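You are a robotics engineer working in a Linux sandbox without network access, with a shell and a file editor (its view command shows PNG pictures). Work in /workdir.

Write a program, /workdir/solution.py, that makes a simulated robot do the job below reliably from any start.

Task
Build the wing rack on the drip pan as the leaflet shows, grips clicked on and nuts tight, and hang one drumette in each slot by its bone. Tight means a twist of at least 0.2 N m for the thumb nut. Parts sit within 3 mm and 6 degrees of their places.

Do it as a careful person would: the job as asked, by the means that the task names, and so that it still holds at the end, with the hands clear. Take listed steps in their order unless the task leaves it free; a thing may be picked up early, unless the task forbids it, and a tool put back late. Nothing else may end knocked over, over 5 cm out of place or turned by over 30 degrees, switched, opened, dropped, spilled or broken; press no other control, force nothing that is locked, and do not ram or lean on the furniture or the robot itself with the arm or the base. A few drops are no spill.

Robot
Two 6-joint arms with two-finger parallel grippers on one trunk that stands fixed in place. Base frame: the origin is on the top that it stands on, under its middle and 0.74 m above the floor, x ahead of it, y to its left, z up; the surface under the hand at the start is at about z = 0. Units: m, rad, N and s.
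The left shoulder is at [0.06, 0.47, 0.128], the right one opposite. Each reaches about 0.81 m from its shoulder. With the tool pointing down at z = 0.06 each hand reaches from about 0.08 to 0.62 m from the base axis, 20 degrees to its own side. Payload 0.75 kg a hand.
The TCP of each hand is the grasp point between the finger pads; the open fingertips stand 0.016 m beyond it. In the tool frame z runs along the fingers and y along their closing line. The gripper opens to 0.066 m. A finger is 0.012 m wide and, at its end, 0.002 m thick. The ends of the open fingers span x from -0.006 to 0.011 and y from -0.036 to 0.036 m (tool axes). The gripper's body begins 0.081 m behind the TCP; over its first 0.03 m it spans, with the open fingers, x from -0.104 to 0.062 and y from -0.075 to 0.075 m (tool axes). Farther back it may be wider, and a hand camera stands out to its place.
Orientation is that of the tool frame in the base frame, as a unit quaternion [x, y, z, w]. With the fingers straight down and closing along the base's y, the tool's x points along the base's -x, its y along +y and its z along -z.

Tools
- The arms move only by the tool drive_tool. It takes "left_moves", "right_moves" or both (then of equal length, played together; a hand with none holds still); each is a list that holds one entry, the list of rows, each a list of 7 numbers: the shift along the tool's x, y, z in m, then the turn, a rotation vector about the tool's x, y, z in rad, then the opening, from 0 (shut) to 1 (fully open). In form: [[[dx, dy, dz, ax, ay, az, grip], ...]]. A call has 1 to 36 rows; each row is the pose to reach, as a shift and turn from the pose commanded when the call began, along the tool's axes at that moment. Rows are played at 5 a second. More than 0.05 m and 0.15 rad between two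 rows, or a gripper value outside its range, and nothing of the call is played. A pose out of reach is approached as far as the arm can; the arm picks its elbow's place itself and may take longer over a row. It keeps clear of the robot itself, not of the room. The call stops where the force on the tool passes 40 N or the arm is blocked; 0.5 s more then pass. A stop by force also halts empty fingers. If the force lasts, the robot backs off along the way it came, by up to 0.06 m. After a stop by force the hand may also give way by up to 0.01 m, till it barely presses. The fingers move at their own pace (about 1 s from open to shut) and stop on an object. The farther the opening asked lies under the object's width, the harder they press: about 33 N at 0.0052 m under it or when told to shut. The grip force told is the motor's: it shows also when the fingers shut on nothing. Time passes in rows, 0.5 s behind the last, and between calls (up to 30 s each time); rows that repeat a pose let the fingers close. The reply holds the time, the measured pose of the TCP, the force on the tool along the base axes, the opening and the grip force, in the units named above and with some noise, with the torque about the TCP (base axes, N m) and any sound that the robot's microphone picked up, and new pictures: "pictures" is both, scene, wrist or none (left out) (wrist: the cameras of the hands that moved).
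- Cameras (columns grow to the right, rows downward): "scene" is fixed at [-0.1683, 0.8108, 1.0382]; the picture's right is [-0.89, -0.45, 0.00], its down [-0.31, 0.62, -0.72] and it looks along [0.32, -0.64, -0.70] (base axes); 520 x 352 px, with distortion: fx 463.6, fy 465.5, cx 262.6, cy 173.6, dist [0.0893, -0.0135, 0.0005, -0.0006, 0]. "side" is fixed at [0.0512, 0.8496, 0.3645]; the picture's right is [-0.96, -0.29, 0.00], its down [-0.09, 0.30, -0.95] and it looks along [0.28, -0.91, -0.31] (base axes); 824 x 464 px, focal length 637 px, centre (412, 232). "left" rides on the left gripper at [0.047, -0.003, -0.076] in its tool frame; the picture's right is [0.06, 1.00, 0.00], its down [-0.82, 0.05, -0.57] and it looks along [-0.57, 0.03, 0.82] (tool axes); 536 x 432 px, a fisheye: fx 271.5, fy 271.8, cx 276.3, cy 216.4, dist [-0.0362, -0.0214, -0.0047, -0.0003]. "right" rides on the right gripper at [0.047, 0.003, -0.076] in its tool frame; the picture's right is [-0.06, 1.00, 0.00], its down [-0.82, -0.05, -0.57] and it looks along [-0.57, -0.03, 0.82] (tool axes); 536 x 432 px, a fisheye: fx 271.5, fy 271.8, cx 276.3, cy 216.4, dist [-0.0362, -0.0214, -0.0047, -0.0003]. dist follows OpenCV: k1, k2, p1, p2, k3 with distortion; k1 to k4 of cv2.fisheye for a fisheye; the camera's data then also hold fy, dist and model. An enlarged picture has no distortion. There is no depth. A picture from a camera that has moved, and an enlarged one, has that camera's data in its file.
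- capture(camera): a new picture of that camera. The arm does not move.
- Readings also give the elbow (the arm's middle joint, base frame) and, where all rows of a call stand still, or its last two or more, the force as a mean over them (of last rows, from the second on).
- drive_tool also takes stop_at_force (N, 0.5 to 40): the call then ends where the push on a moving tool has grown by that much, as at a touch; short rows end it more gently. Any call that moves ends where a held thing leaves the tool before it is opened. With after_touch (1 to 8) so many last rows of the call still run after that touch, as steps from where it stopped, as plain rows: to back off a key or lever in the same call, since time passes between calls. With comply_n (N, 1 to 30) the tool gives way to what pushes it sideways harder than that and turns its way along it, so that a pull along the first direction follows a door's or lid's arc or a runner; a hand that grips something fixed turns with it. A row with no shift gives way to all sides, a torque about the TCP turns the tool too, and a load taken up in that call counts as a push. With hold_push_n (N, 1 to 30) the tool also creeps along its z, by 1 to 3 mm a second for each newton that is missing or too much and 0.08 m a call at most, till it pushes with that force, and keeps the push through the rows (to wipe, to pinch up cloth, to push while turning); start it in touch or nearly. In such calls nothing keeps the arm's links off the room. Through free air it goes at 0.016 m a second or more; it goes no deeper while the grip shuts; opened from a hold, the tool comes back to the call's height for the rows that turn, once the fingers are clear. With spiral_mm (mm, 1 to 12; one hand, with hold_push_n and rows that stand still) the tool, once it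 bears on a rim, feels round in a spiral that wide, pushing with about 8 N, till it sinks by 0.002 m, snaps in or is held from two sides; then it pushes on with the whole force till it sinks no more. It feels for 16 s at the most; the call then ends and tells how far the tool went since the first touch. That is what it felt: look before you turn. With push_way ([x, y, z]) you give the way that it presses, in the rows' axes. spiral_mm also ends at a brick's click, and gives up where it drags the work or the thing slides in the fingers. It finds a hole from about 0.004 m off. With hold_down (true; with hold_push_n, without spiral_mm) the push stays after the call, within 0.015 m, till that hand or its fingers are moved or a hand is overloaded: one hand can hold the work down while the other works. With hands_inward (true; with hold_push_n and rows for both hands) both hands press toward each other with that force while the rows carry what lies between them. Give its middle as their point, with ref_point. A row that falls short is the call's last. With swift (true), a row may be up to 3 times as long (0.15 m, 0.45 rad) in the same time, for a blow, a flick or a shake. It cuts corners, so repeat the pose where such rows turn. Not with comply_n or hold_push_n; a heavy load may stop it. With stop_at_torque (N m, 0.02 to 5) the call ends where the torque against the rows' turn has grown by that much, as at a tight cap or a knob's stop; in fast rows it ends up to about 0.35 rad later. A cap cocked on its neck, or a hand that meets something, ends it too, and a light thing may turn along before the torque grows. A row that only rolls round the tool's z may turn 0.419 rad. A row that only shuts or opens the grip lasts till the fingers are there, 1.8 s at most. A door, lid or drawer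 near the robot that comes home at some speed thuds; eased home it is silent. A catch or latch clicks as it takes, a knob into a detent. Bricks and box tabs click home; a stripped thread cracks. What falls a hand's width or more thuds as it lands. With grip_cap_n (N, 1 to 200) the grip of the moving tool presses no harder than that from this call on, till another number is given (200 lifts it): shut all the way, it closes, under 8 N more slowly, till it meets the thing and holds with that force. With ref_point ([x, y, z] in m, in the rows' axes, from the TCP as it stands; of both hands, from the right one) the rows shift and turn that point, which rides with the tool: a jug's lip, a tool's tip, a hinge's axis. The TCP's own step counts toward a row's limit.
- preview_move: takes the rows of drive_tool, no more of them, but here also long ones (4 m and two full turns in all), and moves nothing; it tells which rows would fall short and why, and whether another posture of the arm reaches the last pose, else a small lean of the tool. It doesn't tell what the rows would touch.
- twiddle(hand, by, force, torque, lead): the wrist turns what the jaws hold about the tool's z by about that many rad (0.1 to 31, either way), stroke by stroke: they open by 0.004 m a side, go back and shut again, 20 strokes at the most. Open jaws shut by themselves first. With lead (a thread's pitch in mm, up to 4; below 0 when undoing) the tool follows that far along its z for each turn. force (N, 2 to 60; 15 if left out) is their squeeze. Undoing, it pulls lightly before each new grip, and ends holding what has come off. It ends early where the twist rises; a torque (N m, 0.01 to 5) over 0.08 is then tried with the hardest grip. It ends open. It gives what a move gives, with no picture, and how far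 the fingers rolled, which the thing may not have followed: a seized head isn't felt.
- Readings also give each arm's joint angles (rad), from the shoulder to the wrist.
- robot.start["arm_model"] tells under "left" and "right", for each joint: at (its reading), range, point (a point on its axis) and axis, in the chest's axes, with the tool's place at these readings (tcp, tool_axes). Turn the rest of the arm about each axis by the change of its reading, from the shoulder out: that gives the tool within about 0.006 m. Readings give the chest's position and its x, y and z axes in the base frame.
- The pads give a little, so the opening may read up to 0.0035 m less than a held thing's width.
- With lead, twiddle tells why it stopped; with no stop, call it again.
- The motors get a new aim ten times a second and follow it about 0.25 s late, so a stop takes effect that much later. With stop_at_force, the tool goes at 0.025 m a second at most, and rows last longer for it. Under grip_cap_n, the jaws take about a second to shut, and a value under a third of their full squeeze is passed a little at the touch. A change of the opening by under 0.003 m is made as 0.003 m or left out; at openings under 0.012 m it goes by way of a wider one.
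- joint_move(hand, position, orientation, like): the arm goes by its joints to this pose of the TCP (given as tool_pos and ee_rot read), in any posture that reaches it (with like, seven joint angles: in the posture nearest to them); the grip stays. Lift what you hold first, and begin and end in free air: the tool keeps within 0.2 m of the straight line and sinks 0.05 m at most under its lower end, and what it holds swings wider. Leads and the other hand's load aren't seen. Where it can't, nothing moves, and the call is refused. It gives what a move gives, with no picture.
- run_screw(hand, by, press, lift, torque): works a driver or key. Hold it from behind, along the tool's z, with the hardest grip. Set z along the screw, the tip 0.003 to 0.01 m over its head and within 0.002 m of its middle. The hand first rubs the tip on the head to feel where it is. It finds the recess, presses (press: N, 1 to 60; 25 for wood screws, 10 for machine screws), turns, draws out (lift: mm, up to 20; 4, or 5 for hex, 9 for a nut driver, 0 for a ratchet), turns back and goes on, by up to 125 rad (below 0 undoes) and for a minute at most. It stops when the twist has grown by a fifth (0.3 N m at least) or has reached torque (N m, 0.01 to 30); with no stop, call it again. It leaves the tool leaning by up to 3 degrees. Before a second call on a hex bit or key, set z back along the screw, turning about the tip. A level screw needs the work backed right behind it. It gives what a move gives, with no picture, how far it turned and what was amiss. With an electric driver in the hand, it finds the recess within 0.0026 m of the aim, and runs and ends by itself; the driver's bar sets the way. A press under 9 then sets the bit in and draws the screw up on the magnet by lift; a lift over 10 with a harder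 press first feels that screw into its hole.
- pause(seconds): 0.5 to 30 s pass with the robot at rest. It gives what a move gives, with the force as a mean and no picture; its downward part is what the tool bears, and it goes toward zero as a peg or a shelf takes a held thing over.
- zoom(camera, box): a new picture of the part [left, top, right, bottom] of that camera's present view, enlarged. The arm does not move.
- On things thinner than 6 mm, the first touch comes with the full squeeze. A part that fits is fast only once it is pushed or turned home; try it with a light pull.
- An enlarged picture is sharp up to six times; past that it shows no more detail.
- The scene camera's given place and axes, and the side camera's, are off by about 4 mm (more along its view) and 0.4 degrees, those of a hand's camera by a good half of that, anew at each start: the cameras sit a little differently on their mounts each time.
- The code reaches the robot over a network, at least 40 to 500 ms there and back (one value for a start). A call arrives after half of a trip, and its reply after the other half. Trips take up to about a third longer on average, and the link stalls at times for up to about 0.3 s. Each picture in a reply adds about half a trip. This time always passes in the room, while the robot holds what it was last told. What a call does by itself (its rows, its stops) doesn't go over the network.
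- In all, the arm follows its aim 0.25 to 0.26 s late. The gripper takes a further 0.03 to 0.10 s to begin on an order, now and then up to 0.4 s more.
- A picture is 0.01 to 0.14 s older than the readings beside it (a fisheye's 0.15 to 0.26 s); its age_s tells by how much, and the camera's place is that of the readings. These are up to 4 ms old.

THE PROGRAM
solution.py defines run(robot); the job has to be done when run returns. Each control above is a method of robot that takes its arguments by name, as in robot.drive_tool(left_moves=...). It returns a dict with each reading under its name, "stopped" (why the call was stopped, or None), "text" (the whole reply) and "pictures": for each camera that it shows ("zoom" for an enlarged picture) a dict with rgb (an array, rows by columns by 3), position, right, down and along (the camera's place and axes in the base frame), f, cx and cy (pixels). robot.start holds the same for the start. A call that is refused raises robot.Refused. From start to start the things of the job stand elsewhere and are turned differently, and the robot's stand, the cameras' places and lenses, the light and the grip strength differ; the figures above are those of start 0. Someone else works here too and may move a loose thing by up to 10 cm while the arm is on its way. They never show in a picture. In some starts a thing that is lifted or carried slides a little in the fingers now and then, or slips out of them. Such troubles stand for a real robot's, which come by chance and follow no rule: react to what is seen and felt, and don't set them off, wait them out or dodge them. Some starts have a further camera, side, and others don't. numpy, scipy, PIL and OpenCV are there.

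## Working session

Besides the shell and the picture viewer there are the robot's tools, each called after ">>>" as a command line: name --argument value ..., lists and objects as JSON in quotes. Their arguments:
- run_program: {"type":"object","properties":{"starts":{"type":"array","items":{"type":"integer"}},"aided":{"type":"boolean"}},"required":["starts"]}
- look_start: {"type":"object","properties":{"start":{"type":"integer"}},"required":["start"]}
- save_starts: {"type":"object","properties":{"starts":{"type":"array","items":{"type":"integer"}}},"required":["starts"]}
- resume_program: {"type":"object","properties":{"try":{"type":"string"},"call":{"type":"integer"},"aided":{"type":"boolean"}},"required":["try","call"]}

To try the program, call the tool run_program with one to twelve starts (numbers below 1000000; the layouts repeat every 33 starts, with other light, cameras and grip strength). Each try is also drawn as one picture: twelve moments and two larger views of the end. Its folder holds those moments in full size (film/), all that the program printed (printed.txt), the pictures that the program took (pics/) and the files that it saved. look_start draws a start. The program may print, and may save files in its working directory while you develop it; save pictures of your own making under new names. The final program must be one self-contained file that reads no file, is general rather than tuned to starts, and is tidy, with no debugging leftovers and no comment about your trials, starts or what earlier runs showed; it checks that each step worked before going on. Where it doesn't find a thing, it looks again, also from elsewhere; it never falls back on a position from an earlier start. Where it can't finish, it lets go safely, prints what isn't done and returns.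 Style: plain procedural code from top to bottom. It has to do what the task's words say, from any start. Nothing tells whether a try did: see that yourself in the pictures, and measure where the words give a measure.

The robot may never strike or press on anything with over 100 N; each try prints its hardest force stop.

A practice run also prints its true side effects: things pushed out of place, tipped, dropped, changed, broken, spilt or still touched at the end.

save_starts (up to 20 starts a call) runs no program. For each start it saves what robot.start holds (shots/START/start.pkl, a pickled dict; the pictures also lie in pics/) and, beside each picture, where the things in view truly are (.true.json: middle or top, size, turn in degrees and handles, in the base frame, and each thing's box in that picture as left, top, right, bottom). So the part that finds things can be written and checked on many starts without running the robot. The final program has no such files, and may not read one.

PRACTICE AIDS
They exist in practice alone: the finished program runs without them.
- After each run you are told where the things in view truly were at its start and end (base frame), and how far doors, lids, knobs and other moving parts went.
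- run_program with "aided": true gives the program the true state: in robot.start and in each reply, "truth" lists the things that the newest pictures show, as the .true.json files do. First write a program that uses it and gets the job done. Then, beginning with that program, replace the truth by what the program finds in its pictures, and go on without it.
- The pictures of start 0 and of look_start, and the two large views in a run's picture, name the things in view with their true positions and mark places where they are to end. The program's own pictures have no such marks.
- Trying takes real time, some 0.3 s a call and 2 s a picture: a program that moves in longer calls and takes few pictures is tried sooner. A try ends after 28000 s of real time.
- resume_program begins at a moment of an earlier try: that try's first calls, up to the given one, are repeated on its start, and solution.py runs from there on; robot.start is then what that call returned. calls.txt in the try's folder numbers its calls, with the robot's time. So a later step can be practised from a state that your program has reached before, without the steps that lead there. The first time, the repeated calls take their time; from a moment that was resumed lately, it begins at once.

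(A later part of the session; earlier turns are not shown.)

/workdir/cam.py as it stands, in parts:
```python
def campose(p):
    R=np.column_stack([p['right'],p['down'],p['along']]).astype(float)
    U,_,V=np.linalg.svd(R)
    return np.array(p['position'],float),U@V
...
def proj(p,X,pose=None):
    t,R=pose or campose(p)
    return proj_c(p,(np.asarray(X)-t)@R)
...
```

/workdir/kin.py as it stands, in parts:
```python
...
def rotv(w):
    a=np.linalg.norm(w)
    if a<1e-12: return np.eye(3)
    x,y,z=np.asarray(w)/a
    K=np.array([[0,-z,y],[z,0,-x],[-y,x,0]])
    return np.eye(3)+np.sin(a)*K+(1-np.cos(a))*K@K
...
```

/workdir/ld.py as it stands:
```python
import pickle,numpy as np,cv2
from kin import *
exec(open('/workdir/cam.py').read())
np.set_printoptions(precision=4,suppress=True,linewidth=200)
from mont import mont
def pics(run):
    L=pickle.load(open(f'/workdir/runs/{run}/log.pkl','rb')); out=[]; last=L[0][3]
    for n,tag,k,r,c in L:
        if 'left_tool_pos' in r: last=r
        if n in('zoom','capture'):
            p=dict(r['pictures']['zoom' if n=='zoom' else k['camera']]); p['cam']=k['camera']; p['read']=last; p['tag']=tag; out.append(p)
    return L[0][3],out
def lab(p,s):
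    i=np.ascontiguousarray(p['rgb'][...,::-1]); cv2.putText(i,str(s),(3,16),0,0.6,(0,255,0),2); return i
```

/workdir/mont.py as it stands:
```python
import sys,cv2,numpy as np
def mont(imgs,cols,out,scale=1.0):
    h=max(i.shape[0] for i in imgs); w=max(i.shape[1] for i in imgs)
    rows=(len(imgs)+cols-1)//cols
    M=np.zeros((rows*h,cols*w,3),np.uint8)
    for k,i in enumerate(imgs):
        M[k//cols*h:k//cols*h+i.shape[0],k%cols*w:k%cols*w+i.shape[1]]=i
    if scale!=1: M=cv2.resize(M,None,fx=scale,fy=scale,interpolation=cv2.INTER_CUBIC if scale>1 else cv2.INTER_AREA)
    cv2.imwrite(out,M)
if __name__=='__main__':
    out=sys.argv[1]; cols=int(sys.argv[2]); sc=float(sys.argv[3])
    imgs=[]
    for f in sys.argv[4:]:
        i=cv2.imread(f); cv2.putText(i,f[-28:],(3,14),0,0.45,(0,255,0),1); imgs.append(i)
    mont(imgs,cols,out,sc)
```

View /workdir/v/a.png

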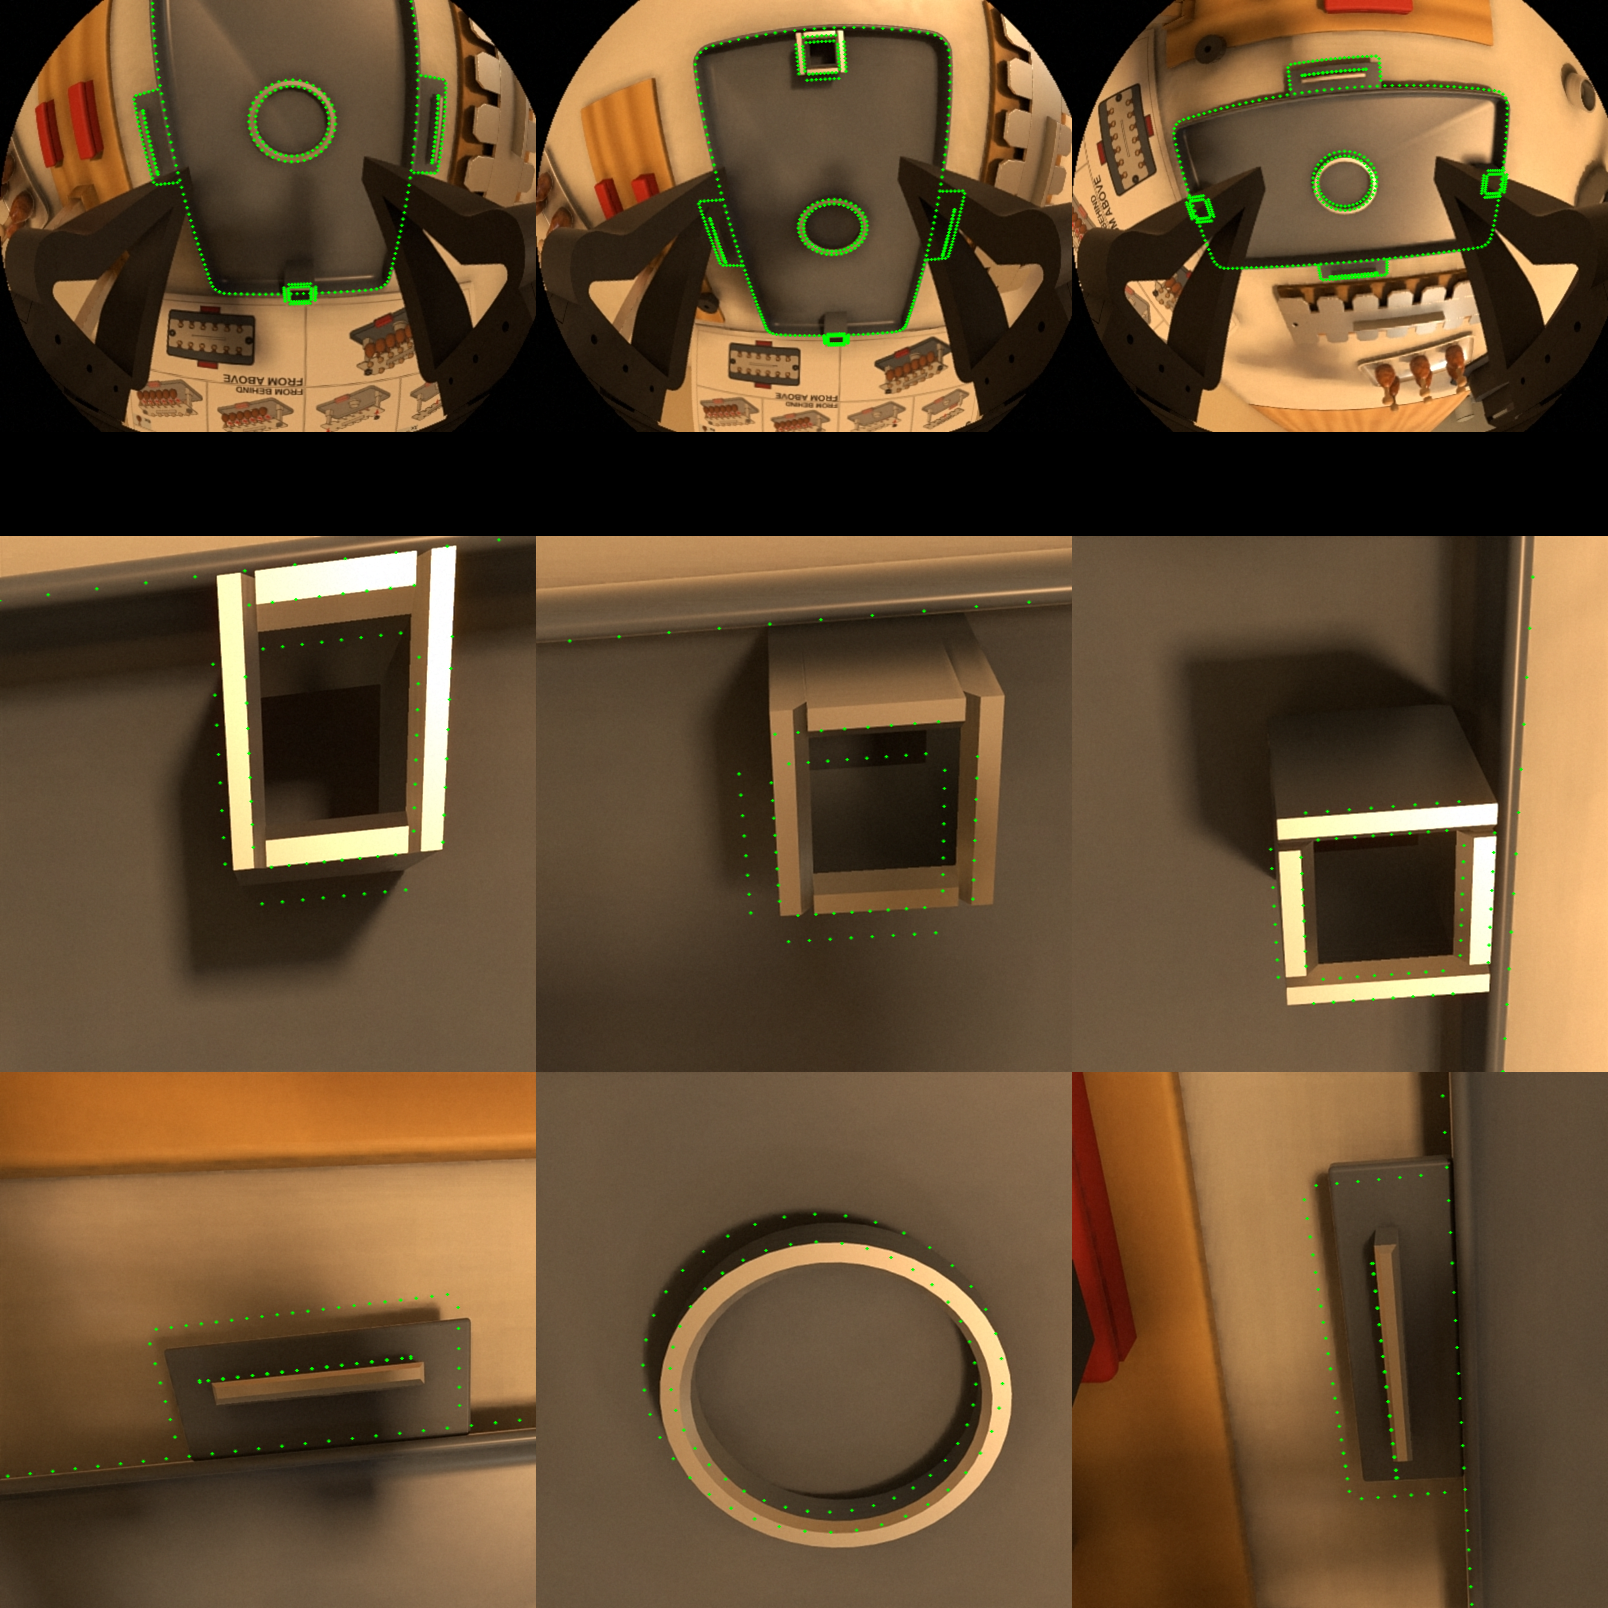

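```bash
cd /workdir; cat > edge.py <<'E'
import numpy as np, cv2
from ld import *
UP=np.array([0,0,1.])
RNG=np.random.default_rng(1)
# columns: 0:3 point, 3:6 tangent, 6:9 side normal, 9:12 cap normal, 12 radius, 13 silhouette only, 14:17 colour weights (0 = any)
ANY=(0,0,0); DARKER=(-.4,-.4,-.2); BRIGHTER=(.4,.4,.2); WARMER=(1.6,0,-1.0)
def pack(P,side,cap,rad,sil,cue):
    n=len(P); side=np.broadcast_to(side,(n,3)); cap=np.broadcast_to(cap,(n,3))
    t=np.cross(cap,side); t=t/np.linalg.norm(t,axis=1)[:,None]
    return np.hstack([P,t,side,cap,np.tile([rad,sil,*cue],(n,1))])
def line(a,b,side,cap,n,rad=0,sil=0,cue=ANY):
    s=(np.arange(n)+.5)[:,None]/n
    return pack(np.array(a)*(1-s)+np.array(b)*s,side,cap,rad,sil,cue)
def circ(r,z,n,inner=False,cap=UP,rad=0,sil=0,cue=ANY):
    a=(np.arange(n)+.5)/n*2*np.pi; o=np.c_[np.cos(a),np.sin(a),0*a]
    return pack((r-rad)*o+z*UP-rad*np.array(cap),-o if inner else o,cap,rad,sil,cue)
def poly(pts,z,ns,closed=True,inner=False,cap=UP,trim=0.0006,rad=0,sil=0,cue=ANY):
    out=[]
    for i in range(len(pts)-(not closed)):
        a=np.r_[pts[i],z];b=np.r_[pts[(i+1)%len(pts)],z];t=(b-a)/np.linalg.norm(b-a);o=np.cross(t,UP)*(-1 if inner else 1); k=rad*(o+cap)
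        if ns[i%len(ns)]: out.append(line(a+trim*t-k,b-trim*t-k,o,cap,ns[i%len(ns)],rad,sil,cue))
    return np.vstack(out)
def rect(cx,cy,hx,hy): return [(cx-hx,cy-hy),(cx+hx,cy-hy),(cx+hx,cy+hy),(cx-hx,cy+hy)]
def rrect(hx,hy,r,k=4):
    o=[]
    for i,(sx,sy) in enumerate([(1,-1),(1,1),(-1,1),(-1,-1)]):
        for a in np.linspace(-np.pi/2,0,k+1)+i*np.pi/2: o.append((sx*(hx-r)+r*np.cos(a),sy*(hy-r)+r*np.sin(a)))
    return o
def moved(M,c,R):
    if np.ndim(R)==0: R=rotv([0,0,R])
    o=M.copy(); o[:,:12]=(M[:,:12].reshape(-1,4,3)@R.T).reshape(-1,12); o[:,:3]+=c; return o
def feat(p):
    if 'L' not in p:
        p['L']=cv2.GaussianBlur(np.log(p['rgb'].astype(np.float32)+12),(0,0),0.8)
        g=p['rgb'].max(2)
        m=(cv2.GaussianBlur(g,(0,0),1.5)>48).astype(np.uint8)
        dark=cv2.morphologyEx(1-m,cv2.MORPH_OPEN,np.ones((15,15),np.uint8))
        p['ok']=cv2.dilate(dark,np.ones((7,7),np.uint8))==0
        if p.get('nomask'): p['ok'][:]=True
    return p['L']
def samp(I,uv): return cv2.remap(I,uv[...,0].astype(np.float32),uv[...,1].astype(np.float32),cv2.INTER_LINEAR,borderMode=cv2.BORDER_REPLICATE)
def seen(M,t):
    d=t-M[:,:3]; d/=np.linalg.norm(d,axis=1)[:,None]
    a=(d*M[:,6:9]).sum(1); b=(d*M[:,9:12]).sum(1)
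    out=np.cross(M[:,3:6],d); out/=np.linalg.norm(out,axis=1)[:,None]+1e-12
    out*=np.where(b>0,1,-1)[:,None]
    vis=np.where(M[:,13]>0,a*b<0,np.maximum(a,b)>0.03)
    return vis,M[:,:3]+M[:,12:13]*out,out
def peaks(p,M,pose,rng,thr=0.012):
    L=feat(p); t,R=pose; vis,P,out=seen(M,t)
    uv=proj(p,P,pose); d=proj(p,P+1e-4*M[:,3:6],pose)-uv; d/=np.linalg.norm(d,axis=1)[:,None]+1e-12
    n=np.c_[-d[:,1],d[:,0]]; n*=np.sign(((proj(p,P+1e-4*out,pose)-uv)*n).sum(1))[:,None]; H,W=L.shape[:2]
    ok=vis&(((P-t)@R)[:,2]>0.01)&(uv[:,0]>3)&(uv[:,0]<W-4)&(uv[:,1]>3)&(uv[:,1]<H-4)
    ii=np.clip(uv.round().astype(int),0,[W-1,H-1]); ok&=p['ok'][ii[:,1],ii[:,0]]
    i=np.where(ok)[0]; uv,n,d=uv[i],n[i],d[i]
    s=np.arange(-rng-2,rng+2.01)
    if not len(i): return i,uv,n,np.zeros((0,2*rng+1)),np.zeros((0,2*rng+1))
    pr=sum(samp(L,uv[:,None]+s[None,:,None]*n[:,None]+k*d[:,None]) for k in(-3,-1.5,0,1.5,3))/5
    dl=(pr[:,2:]-pr[:,:-2])/2; cue=M[i,14:17]
    g=np.where(cue.any(1)[:,None],(dl*cue[:,None]).sum(2),np.sqrt((dl**2).mean(2)))
    a,b,c=g[:,:-2],g[:,1:-1],g[:,2:]
    st=np.where((b>=a)&(b>c)&(b>thr),b/(np.abs(b)+0.04),0)
    return i,uv,n,st,s[2:-2]+np.clip(0.5*(a-c)/(a-2*b+c-1e-9),-.5,.5)
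def nearest(st,off,s,w):
    sc=st*np.exp(-.5*((off-s[:,None])/w)**2); j=sc.argmax(1); k=np.arange(len(st))
    return off[k,j],sc[k,j]
def search(J,st,off,K=1200,weight=0.15):
    N,n=J.shape; S=st.shape[1]; r=S//2; w=max(1.0,np.sqrt((J**2).sum(1).mean())/3)
    z=RNG.standard_normal((K*2,n)); z[0]=0; JJ=J.T@J/N; J32=J.astype(np.float32); base=np.arange(N)*S
    ws=list(np.geomspace(w,0.9,max(3,int(np.log(w/0.9)*4)+2)))+[0.9]
    for w in ws:
        T=np.zeros_like(st)
        for k in range(-int(2.5*w),int(2.5*w)+1):
            T=np.maximum(T,np.roll(st,k,1)*np.exp(-.5*(k/w)**2))
        T[:,0]=T[:,-1]=0; T=T.astype(np.float32).ravel()
        idx=np.clip((z.astype(np.float32)@J32.T+r+.5).astype(np.int32),0,S-1)+base
        sc=weight*T[idx].sum(1)-.5*(z**2).sum(1)
        el=z[np.argsort(-sc)[:K//15]]
        C=np.linalg.cholesky(np.linalg.inv(np.eye(n)*4+JJ*n/w**2))
        z=np.vstack([el,np.repeat(el,14,0)+RNG.standard_normal((len(el)*14,n))@C.T*RNG.uniform(.3,1.5,(len(el)*14,1))])
    return el[0]
def draw(p,M,pose,m=None,sc=2):
    I=cv2.resize(np.ascontiguousarray(p['rgb'][...,::-1]),None,fx=sc,fy=sc,interpolation=cv2.INTER_CUBIC)
    v,P,_=seen(M,pose[0]); v&=((P-pose[0])@pose[1])[:,2]>0.01
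    for u in proj(p,P[v],pose):
        if np.abs(u).max()<3000: cv2.circle(I,tuple(int(x) for x in ((u+.5)*sc-.5)*16),16,(0,255,0),-1,cv2.LINE_AA,4)
    return I
PAN=dict(hx=155,hy=85,r=15,h=20,rad=1.2,tu=36,tv=108,tz=16,ru=24,rv=97,rw=1.0,rz=26,su=135,so=12.5,si=10,sz=38,ro=28.5,ri=24,riz=11,rbz=9.5)
def pan(g):
    g={k:v/1000 for k,v in g.items()}; E=[]
    E.append(poly(rrect(g['hx'],g['hy'],g['r']),g['h'],[1,1,1,1,24,1,1,1,1,48],trim=0,rad=g['rad'],sil=1,cue=WARMER))
    for s in(1,-1):
        e=[poly([(g['tu'],.088),(g['tu'],g['tv']),(-g['tu'],g['tv']),(-g['tu'],.088)],g['tz'],[6,20,6],closed=False,rad=0.0005,sil=1,cue=WARMER),
           poly(rect(0,g['rv'],g['ru'],g['rw']),g['rz'],[14,2],trim=0.0003,sil=1,cue=DARKER),
           poly(rect(g['su'],0,g['so'],g['so']),g['sz'],[8],trim=.004),poly(rect(g['su'],0,g['si'],g['si']),g['sz'],[8],trim=.002,inner=True,cue=DARKER)]
        E.append(moved(np.vstack(e),0,0 if s>0 else np.pi))
    E+= [circ(g['ro'],g['riz'],40,cue=DARKER),circ(g['ri']+.0015,g['riz'],40,inner=True,sil=1,cue=DARKER)]
    return np.vstack(E)
E
cat > ba.py <<'E'
from edge import *
def cpose(p,x):
    t,R=campose(p); return t+x[:3],rotv(x[3:])@R
def locate(G,M,x,sig,rounds=2):
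    for rd in range(rounds):
        Js=[];ST=[];OF=[]; rng=40 if rd==0 else 20
        for p in G:
            i,uv,n,st,off=peaks(p,M,cpose(p,x),rng); P=seen(M[i],cpose(p,x)[0])[1]
            Js.append(np.stack([((proj(p,P,cpose(p,x+np.eye(6)[j]*1e-6))-uv)*n).sum(1)*1e6 for j in range(6)],1)); ST.append(st);OF.append(off)
        J=np.vstack(Js)*sig; z=search(J,np.vstack(ST),np.vstack(OF)); x=x+z*sig; sig=sig/2.5
    return x
def bundle(groups,X,model,g,free,rngs,prior=0.01,verbose=True,X0=None):
    g=dict(g); X0=0*X if X0 is None else X0
    for rng in rngs:
        M=model(g); obs=[]
        for k,G in enumerate(groups):
            for p in G:
                sc=max(1,p['f']/400)
                i,uv,n,st,off=peaks(p,M,cpose(p,X[k]),int(2*rng*sc)+1)
                o,w=nearest(st,off,np.zeros(len(i)),rng*sc); m=w>0.05
                obs.append((k,p,i[m],(uv+o[:,None]*n)[m],n[m],0.4*sc**.5))
        nf=len(free)
        for it in range(3):
            M=model(g); dM=[]
            for f in free:
                g2=dict(g); g2[f]+=0.01; dM.append(model(g2))
            N=nf+6*len(groups); H=np.zeros((N,N)); b=np.zeros(N); al=[]
            for k,p,i,uv,n,sg in obs:
                if not len(i): continue
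                f=lambda MM,x:((proj(p,seen(MM,cpose(p,x)[0])[1],cpose(p,x))-uv)*n).sum(1)
                r=f(M[i],X[k]); J=np.zeros((len(i),N))
                for j in range(nf): J[:,j]=(f(dM[j][i],X[k])-r)/.01
                for j in range(6): J[:,nf+6*k+j]=(f(M[i],X[k]+np.eye(6)[j]*1e-6)-r)/1e-6
                w=1/(1+(r/(sg*max(1,rng)))**2)/sg**2; H+=J.T@(J*w[:,None]); b+=J.T@(w*r); al.append(r/sg)
            pw=np.r_[np.full(nf,1.0),np.tile(np.r_[[1/prior**2]*3,[1/0.1**2]*3],len(groups))]
            H+=np.diag(pw); b[nf:]+=pw[nf:]*np.ravel(X-X0)
            d=-np.linalg.solve(H,b)
            for j,f in enumerate(free): g[f]+=d[j]
            X=X+d[nf:].reshape(-1,6)
        al=np.concatenate(al)
    if verbose: print(rng,len(al),np.median(np.abs(al)).round(2),{f:round(float(g[f]),2) for f in free})
    return X,g
def group(P):
    G=[]
    for p in P:
        if G and np.linalg.norm(p['position']-G[-1][0]['position'])<0.001 and np.abs(p['right']-G[-1][0]['right']).max()<.01: G[-1].append(p)
        else: G.append([p])
    return G
E
cat > t1.py <<'E'
from ba import *
G=group(pics('004_start0')[1]); G=G[:15]+G[17:24]
G6=group(pics('006_start0')[1]); G+=G6[:6]
for k in G:
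    for p in k[1:]: p['nomask']=1
model=lambda g: moved(pan(g),[0.373,-0.04,0],0)
g=dict(PAN)
sig=np.r_[[.004]*3,[.02]*3]
X=np.array([locate(k[:1],model(g),np.r_[.004,-.005,.005,np.radians([-1.7,1.3,-1.2])] if k[0]['cam']=='right' else np.r_[.001,.007,.008,np.radians([.5,1.8,1.6])],sig) for k in G])
X,g=bundle([k[:1] for k in G],X,model,g,[],[2,1.5])
free=[k for k in g if k not in('hx','rbz')]
X,g=bundle([k[:1] for k in G],X,model,g,free,[2,1.5,1])
X=np.array([locate(k,model(g),x,sig/4,1) for k,x in zip(G,X)])
X,g=bundle(G,X,model,g,free,[2,2,1.5,1,1])
for k,x in zip(G,X): print(k[0]['cam'],k[0]['position'],(x[:3]*1000).round(1),np.degrees(x[3:]).round(2))
pickle.dump((X,g),open('ba1.pkl','wb'))
mont([draw(p,model(g),cpose(p,X[k]),sc=1) for k,j in [(1,0),(2,0),(6,0),(22,1),(23,1),(24,1),(25,1),(25,2),(27,1)] for p in [G[k][j]]],3,'v/a.png')
E
time python3 t1.py
```

```text
1.5 7535 1.51 {}
1 7394 0.56 {'hy': 84.71, 'r': 14.51, 'h': 19.31, 'rad': 4.07, 'tu': 35.78, 'tv': 108.37, 'tz': 14.82, 'ru': 23.72, 'rv': 98.87, 'rw': 1.67, 'rz': 24.31, 'su': 136.51, 'so': 12.9, 'si': 8.54, 'sz': 36.75, 'ro': 28.38, 'ri': 22.94, 'riz': 10.36}
1 7938 0.61 {'hy': 84.47, 'r': 14.66, 'h': 16.26, 'rad': 0.63, 'tu': 35.8, 'tv': 108.33, 'tz': 14.03, 'ru': 23.74, 'rv': 98.96, 'rw': 1.62, 'rz': 23.49, 'su': 137.01, 'so': 12.84, 'si': 8.27, 'sz': 34.85, 'ro': 28.36, 'ri': 23.24, 'riz': 9.59}
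right [ 0.3257 -0.035   0.2726] [ 3.9 -4.8  0.8] [-1.66  1.18 -1.22]
right [ 0.3274 -0.0336  0.1826] [ 4.4 -4.5  0.4] [-1.46  1.4  -1.24]
right [ 0.2352 -0.0326  0.1877] [ 4.  -3.9 -0.2] [-1.81  0.82 -1.1 ]
right [ 0.3898 -0.0326  0.1908] [ 8.4 -9.3  2.3] [-2.15  2.08 -1.09]
right [ 0.3339 -0.0697  0.2702] [ 3.2 -6.2  1.5] [-1.43  1.22 -1.2 ]
right [ 0.3661 -0.0843  0.2651] [ 3.2 -6.5  1.2] [-1.51  1.19 -1.13]
right [ 0.3636 -0.1424  0.2288] [ 2.7 -6.   0.6] [-1.41  1.19 -1.12]
right [ 0.3648 -0.0309  0.1904] [ 7.5 -3.   5.5] [-4.29  1.15  0.06]
right [ 0.3976 -0.0742  0.2655] [ 3.5 -7.2  0.3] [-1.42  1.19 -1.22]
right [ 0.3307 -0.0711  0.2701] [ 3.7 -6.5  1.6] [-1.34  1.24 -1.15]
right [ 0.3345 -0.0046  0.2691] [ 5.4 -3.1 -0.4] [-2.07  1.36 -1.22]
right [0.369  0.0074 0.2695] [ 6.9 -5.2 -1.1] [-1.74  1.6  -1.28]
right [ 0.3191 -0.0379  0.2716] [ 4.3 -4.5  0.8] [-1.72  1.25 -1.17]
right [ 0.3301 -0.0392  0.2784] [ 2.8 -7.1 -5.5] [-2.93  1.87 -1.02]
right [ 0.2881 -0.0388  0.2311] [ 6.4 -5.8  0.7] [-0.56  1.08 -1.99]
left [0.3116 0.0217 0.2834] [2.6 3.  1.6] [1.31 2.25 1.71]
left [0.3129 0.0196 0.1951] [2.  5.9 4.3] [-0.45  1.71  2.04]
left [0.322  0.0568 0.2853] [2.4 6.8 5.2] [0.32 1.84 1.69]
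left [0.3543 0.0718 0.2867] [ 3.8 11.6  2.7] [-0.12  1.93  1.64]
left [0.3533 0.1499 0.2381] [1.7 8.4 5. ] [0.3  1.86 2.44]
left [0.3116 0.0224 0.2861] [1.  5.5 4.4] [0.23 1.55 1.66]
left [ 0.3371 -0.0176  0.2875] [4.4 1.2 3.9] [0.75 1.72 1.66]
right [ 0.2526 -0.0453  0.1739] [ 3.6 -3.   0.1] [-2.11  1.05 -1.02]
right [ 0.1741 -0.047   0.1657] [ 3.6 -4.   1.2] [-1.97  1.   -0.97]
right [ 0.2476 -0.1053  0.1659] [ 3.4 -5.2  1.2] [-1.96  0.74 -0.78]
right [ 0.3574 -0.1255  0.1651] [ 2.8 -4.6  0.3] [-1.67  1.12 -1.04]
right [ 0.3581 -0.1869  0.1659] [ 3.1 -5.  -1.5] [-1.34  1.42 -0.91]
right [ 0.283  -0.1254  0.1769] [ 3.7 -5.1 -1. ] [-1.45  1.21 -0.88]
real	0m16.224s
user	0m26.447s
sys	0m0.672s
```

View /workdir/v/a.png

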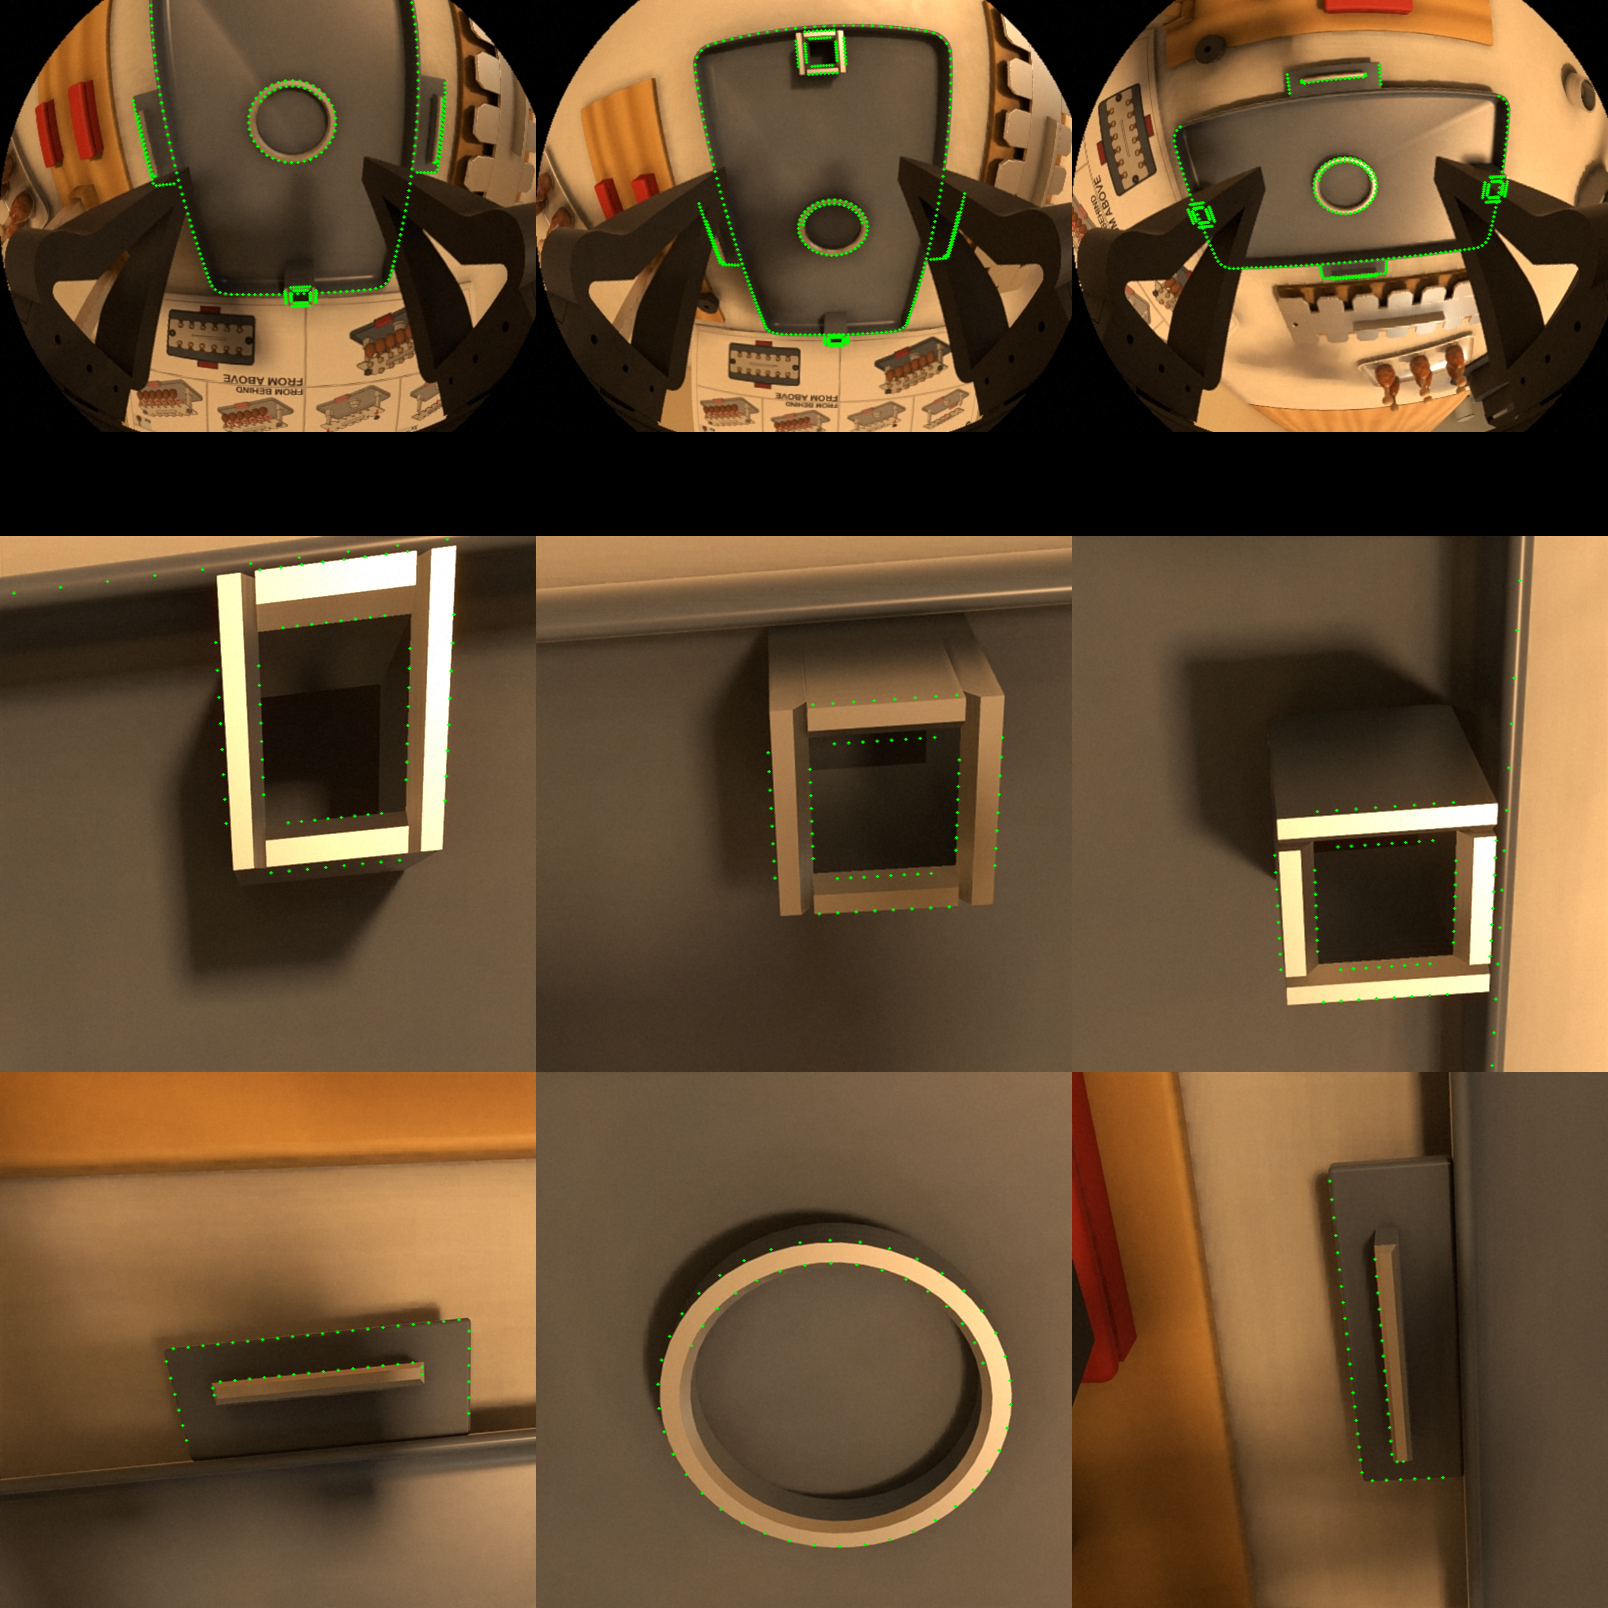

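```bash
cd /workdir; python3 - <<'E'
s=open('edge.py').read()
s=s.replace("p['L']=cv2.GaussianBlur(np.log(p['rgb'].astype(np.float32)+12),(0,0),0.8)","p['L']=cv2.GaussianBlur(p['rgb'].astype(np.float32),(0,0),0.7)")
s=s.replace("dl=(pr[:,2:]-pr[:,:-2])/2; cue","dl=(pr[:,2:]-pr[:,:-2])/(cv2.dilate(pr,np.ones((1,9),np.uint8))+cv2.erode(pr,np.ones((1,9),np.uint8))+24)[:,1:-1]; cue")
i=s.index('PAN=dict')
s=s[:i]+'''def frame(half,z,side_z,cap_z,n,trim,inner,**k):
    out=[]
    for a in range(4):
        sg=-1 if inner else 1
        side=np.array([sg*side_z[0],0,side_z[1]]); cap=np.array([sg*cap_z[0],0,cap_z[1]])
        out.append(moved(line([half,-half+trim,z],[half,half-trim,z],side/np.linalg.norm(side),cap/np.linalg.norm(cap),n,**k),0,a*np.pi/2))
    return np.vstack(out)
def ring(r,z,side_z,cap_z,n,inner,rad=0,sil=0,cue=ANY):
    a=(np.arange(n)+.5)/n*2*np.pi; o=np.c_[np.cos(a),np.sin(a),0*a]; sg=-1 if inner else 1
    f=lambda k:(sg*k[0]*o+k[1]*UP)/np.hypot(*k)
    return pack(r*o+z*UP,f(side_z),f(cap_z),rad,sil,cue)
PAN=dict(hx=155,hy=85,r=15,h=20,tu=36,tv=108,tz=17,ru=24,rv=99,rw=1.0,rw2=2,rz=27,rz2=26,su=137,so=12.4,si=10,sh=8.4,sz=38,shz=36,ro=28,ri=24.8,rh=23,riz=12.5,rhz=11,bx=154.5,by=84.5,bz=1)
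def pan(g):
    g={k:v/1000 for k,v in g.items()}; E=[]
    E.append(poly(rrect(g['hx'],g['hy'],g['r']),g['h'],[1,1,1,1,24,1,1,1,1,48],trim=0,rad=.001,sil=1,cue=WARMER))
    for s in(1,-1):
        sock=np.vstack([frame(g['so'],g['sz'],(1,0),(0,1),8,.005,False),frame(g['si'],g['sz'],(1,1),(0,1),8,.003,True),frame(g['sh'],g['shz'],(1,0),(1,1),8,.002,True,cue=DARKER)])
        e=[poly([(g['tu'],.088),(g['tu'],g['tv']),(-g['tu'],g['tv']),(-g['tu'],.088)],g['tz'],[6,20,6],closed=False,rad=0.0005,sil=1,cue=WARMER),moved(sock,[g['su'],0,0],0)]
        for k in(1,-1):
            e.append(line([-.022,g['rv']+k*g['rw'],g['rz']],[.022,g['rv']+k*g['rw'],g['rz']],[0,k*.707,.707],UP,12))
            e.append(line([-.022,g['rv']+k*g['rw2'],g['rz2']],[.022,g['rv']+k*g['rw2'],g['rz2']],[0,k,0],[0,k*.707,.707],12,cue=DARKER))
            e.append(line([k*g['ru'],g['rv']-.0008,g['rz']],[k*g['ru'],g['rv']+.0008,g['rz']],[k,0,0],UP,2,cue=DARKER))
        E.append(moved(np.vstack(e),0,0 if s>0 else np.pi))
    E+= [ring(g['ro'],g['riz'],(1,0),(0,1),40,False,cue=DARKER),ring(g['ri'],g['riz'],(1,1),(0,1),40,True),ring(g['rh'],g['rhz'],(1,0),(1,1),40,True,cue=DARKER)]
    return np.vstack(E)
'''
open('edge.py','w').write(s)
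s=open('t1.py').read()
s=s.replace("('hx','rbz')","('hx','sz','bx','by','bz')")
s=s.replace("X,g=bundle([k[:1] for k in G],X,model,g,free,[2,1.5,1])\n","")
s=s.replace("X,g=bundle(G,X,model,g,free,[2,2,1.5,1,1])","X,g=bundle(G,X,model,g,free,[2,1.5,1]);X=np.array([locate(k,model(g),x,sig/4,1) for k,x in zip(G,X)]);X,g=bundle(G,X,model,g,free,[1.5,1,1,.7,.7])")
open('t1.py','w').write(s)
E
time python3 t1.py
```

```text
1.5 12176 1.12 {}
1 12740 0.61 {'hy': 84.95, 'r': 14.02, 'h': 19.39, 'tu': 35.8, 'tv': 108.07, 'tz': 16.84, 'ru': 23.89, 'rv': 98.74, 'rw': 1.65, 'rw2': 1.66, 'rz': 24.69, 'rz2': 24.56, 'su': 136.72, 'so': 12.57, 'si': 9.56, 'sh': 8.3, 'shz': 36.02, 'ro': 28.16, 'ri': 24.58, 'rh': 24.12, 'riz': 12.04, 'rhz': 10.03}
0.7 12073 0.53 {'hy': 85.02, 'r': 14.16, 'h': 19.48, 'tu': 35.79, 'tv': 108.1, 'tz': 16.97, 'ru': 23.86, 'rv': 98.71, 'rw': 1.71, 'rw2': 1.71, 'rz': 24.81, 'rz2': 24.71, 'su': 136.65, 'so': 12.63, 'si': 9.25, 'sh': 8.33, 'shz': 36.0, 'ro': 28.15, 'ri': 24.51, 'rh': 24.13, 'riz': 12.24, 'rhz': 10.12}
right [ 0.3257 -0.035   0.2726] [ 4.7 -4.5  2.2] [-1.72  1.27 -1.24]
right [ 0.3274 -0.0336  0.1826] [ 4.3 -2.8  2.3] [-2.08  1.25 -1.21]
right [ 0.2352 -0.0326  0.1877] [ 4.8 -3.9  2.4] [-1.81  0.94 -1.11]
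right [ 0.3898 -0.0326  0.1908] [ 0.6 -5.8 -6.4] [-3.24  2.39 -1.25]
right [ 0.3339 -0.0697  0.2702] [ 2.9 -4.4  3. ] [-1.77  1.1  -1.25]
right [ 0.3661 -0.0843  0.2651] [ 2.3 -5.1  2.7] [-1.76  1.02 -1.24]
right [ 0.3636 -0.1424  0.2288] [ 2.4 -4.8  2.6] [-1.62  1.09 -1.16]
right [ 0.3648 -0.0309  0.1904] [ 0.6 -8.5 -4.8] [-2.94  1.8  -1.21]
right [ 0.3976 -0.0742  0.2655] [ 2.7 -6.3  1.7] [-1.57  1.04 -1.24]
right [ 0.3307 -0.0711  0.2701] [ 3.4 -4.3  3.2] [-1.74  1.13 -1.23]
right [ 0.3345 -0.0046  0.2691] [ 5.3 -4.   1.2] [-1.94  1.28 -1.18]
right [0.369  0.0074 0.2695] [ 6.1 -4.6 -0.1] [-1.97  1.43 -1.26]
right [ 0.3191 -0.0379  0.2716] [ 4.7 -4.4  2.2] [-1.76  1.27 -1.2 ]
right [ 0.3301 -0.0392  0.2784] [ 3.4 -6.7 -4. ] [-3.02  1.94 -1.04]
right [ 0.2881 -0.0388  0.2311] [ 5.7 -4.9  1.7] [-0.78  0.76 -2.  ]
left [0.3116 0.0217 0.2834] [2.8 5.4 2.8] [0.79 2.23 1.64]
left [0.3129 0.0196 0.1951] [3.  3.  7.1] [0.2  2.01 2.29]
left [0.322  0.0568 0.2853] [2.8 7.2 5.9] [0.13 1.87 1.69]
left [0.3543 0.0718 0.2867] [ 2.9 11.2  4.1] [-0.13  1.7   1.69]
left [0.3533 0.1499 0.2381] [1.9 8.2 6.7] [0.24 1.88 2.38]
left [0.3116 0.0224 0.2861] [3.3 7.3 5.7] [-0.16  1.94  1.58]
left [ 0.3371 -0.0176  0.2875] [4.7 2.  5.1] [0.6  1.72 1.62]
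right [ 0.2526 -0.0453  0.1739] [ 4.1 -4.   2.1] [-1.76  1.08 -1.08]
right [ 0.1741 -0.047   0.1657] [ 4.6 -4.2  2.4] [-1.86  0.95 -1.02]
right [ 0.2476 -0.1053  0.1659] [ 3.8 -5.3  3.2] [-1.77  0.81 -0.87]
right [ 0.3574 -0.1255  0.1651] [ 2.9 -4.3  2.4] [-1.71  1.05 -1.  ]
right [ 0.3581 -0.1869  0.1659] [ 3.  -4.9  1.1] [-1.41  1.34 -0.93]
right [ 0.283  -0.1254  0.1769] [ 4.  -4.   2.2] [-1.72  1.36 -0.98]
real	0m21.185s
user	0m36.779s
sys	0m0.413s
```

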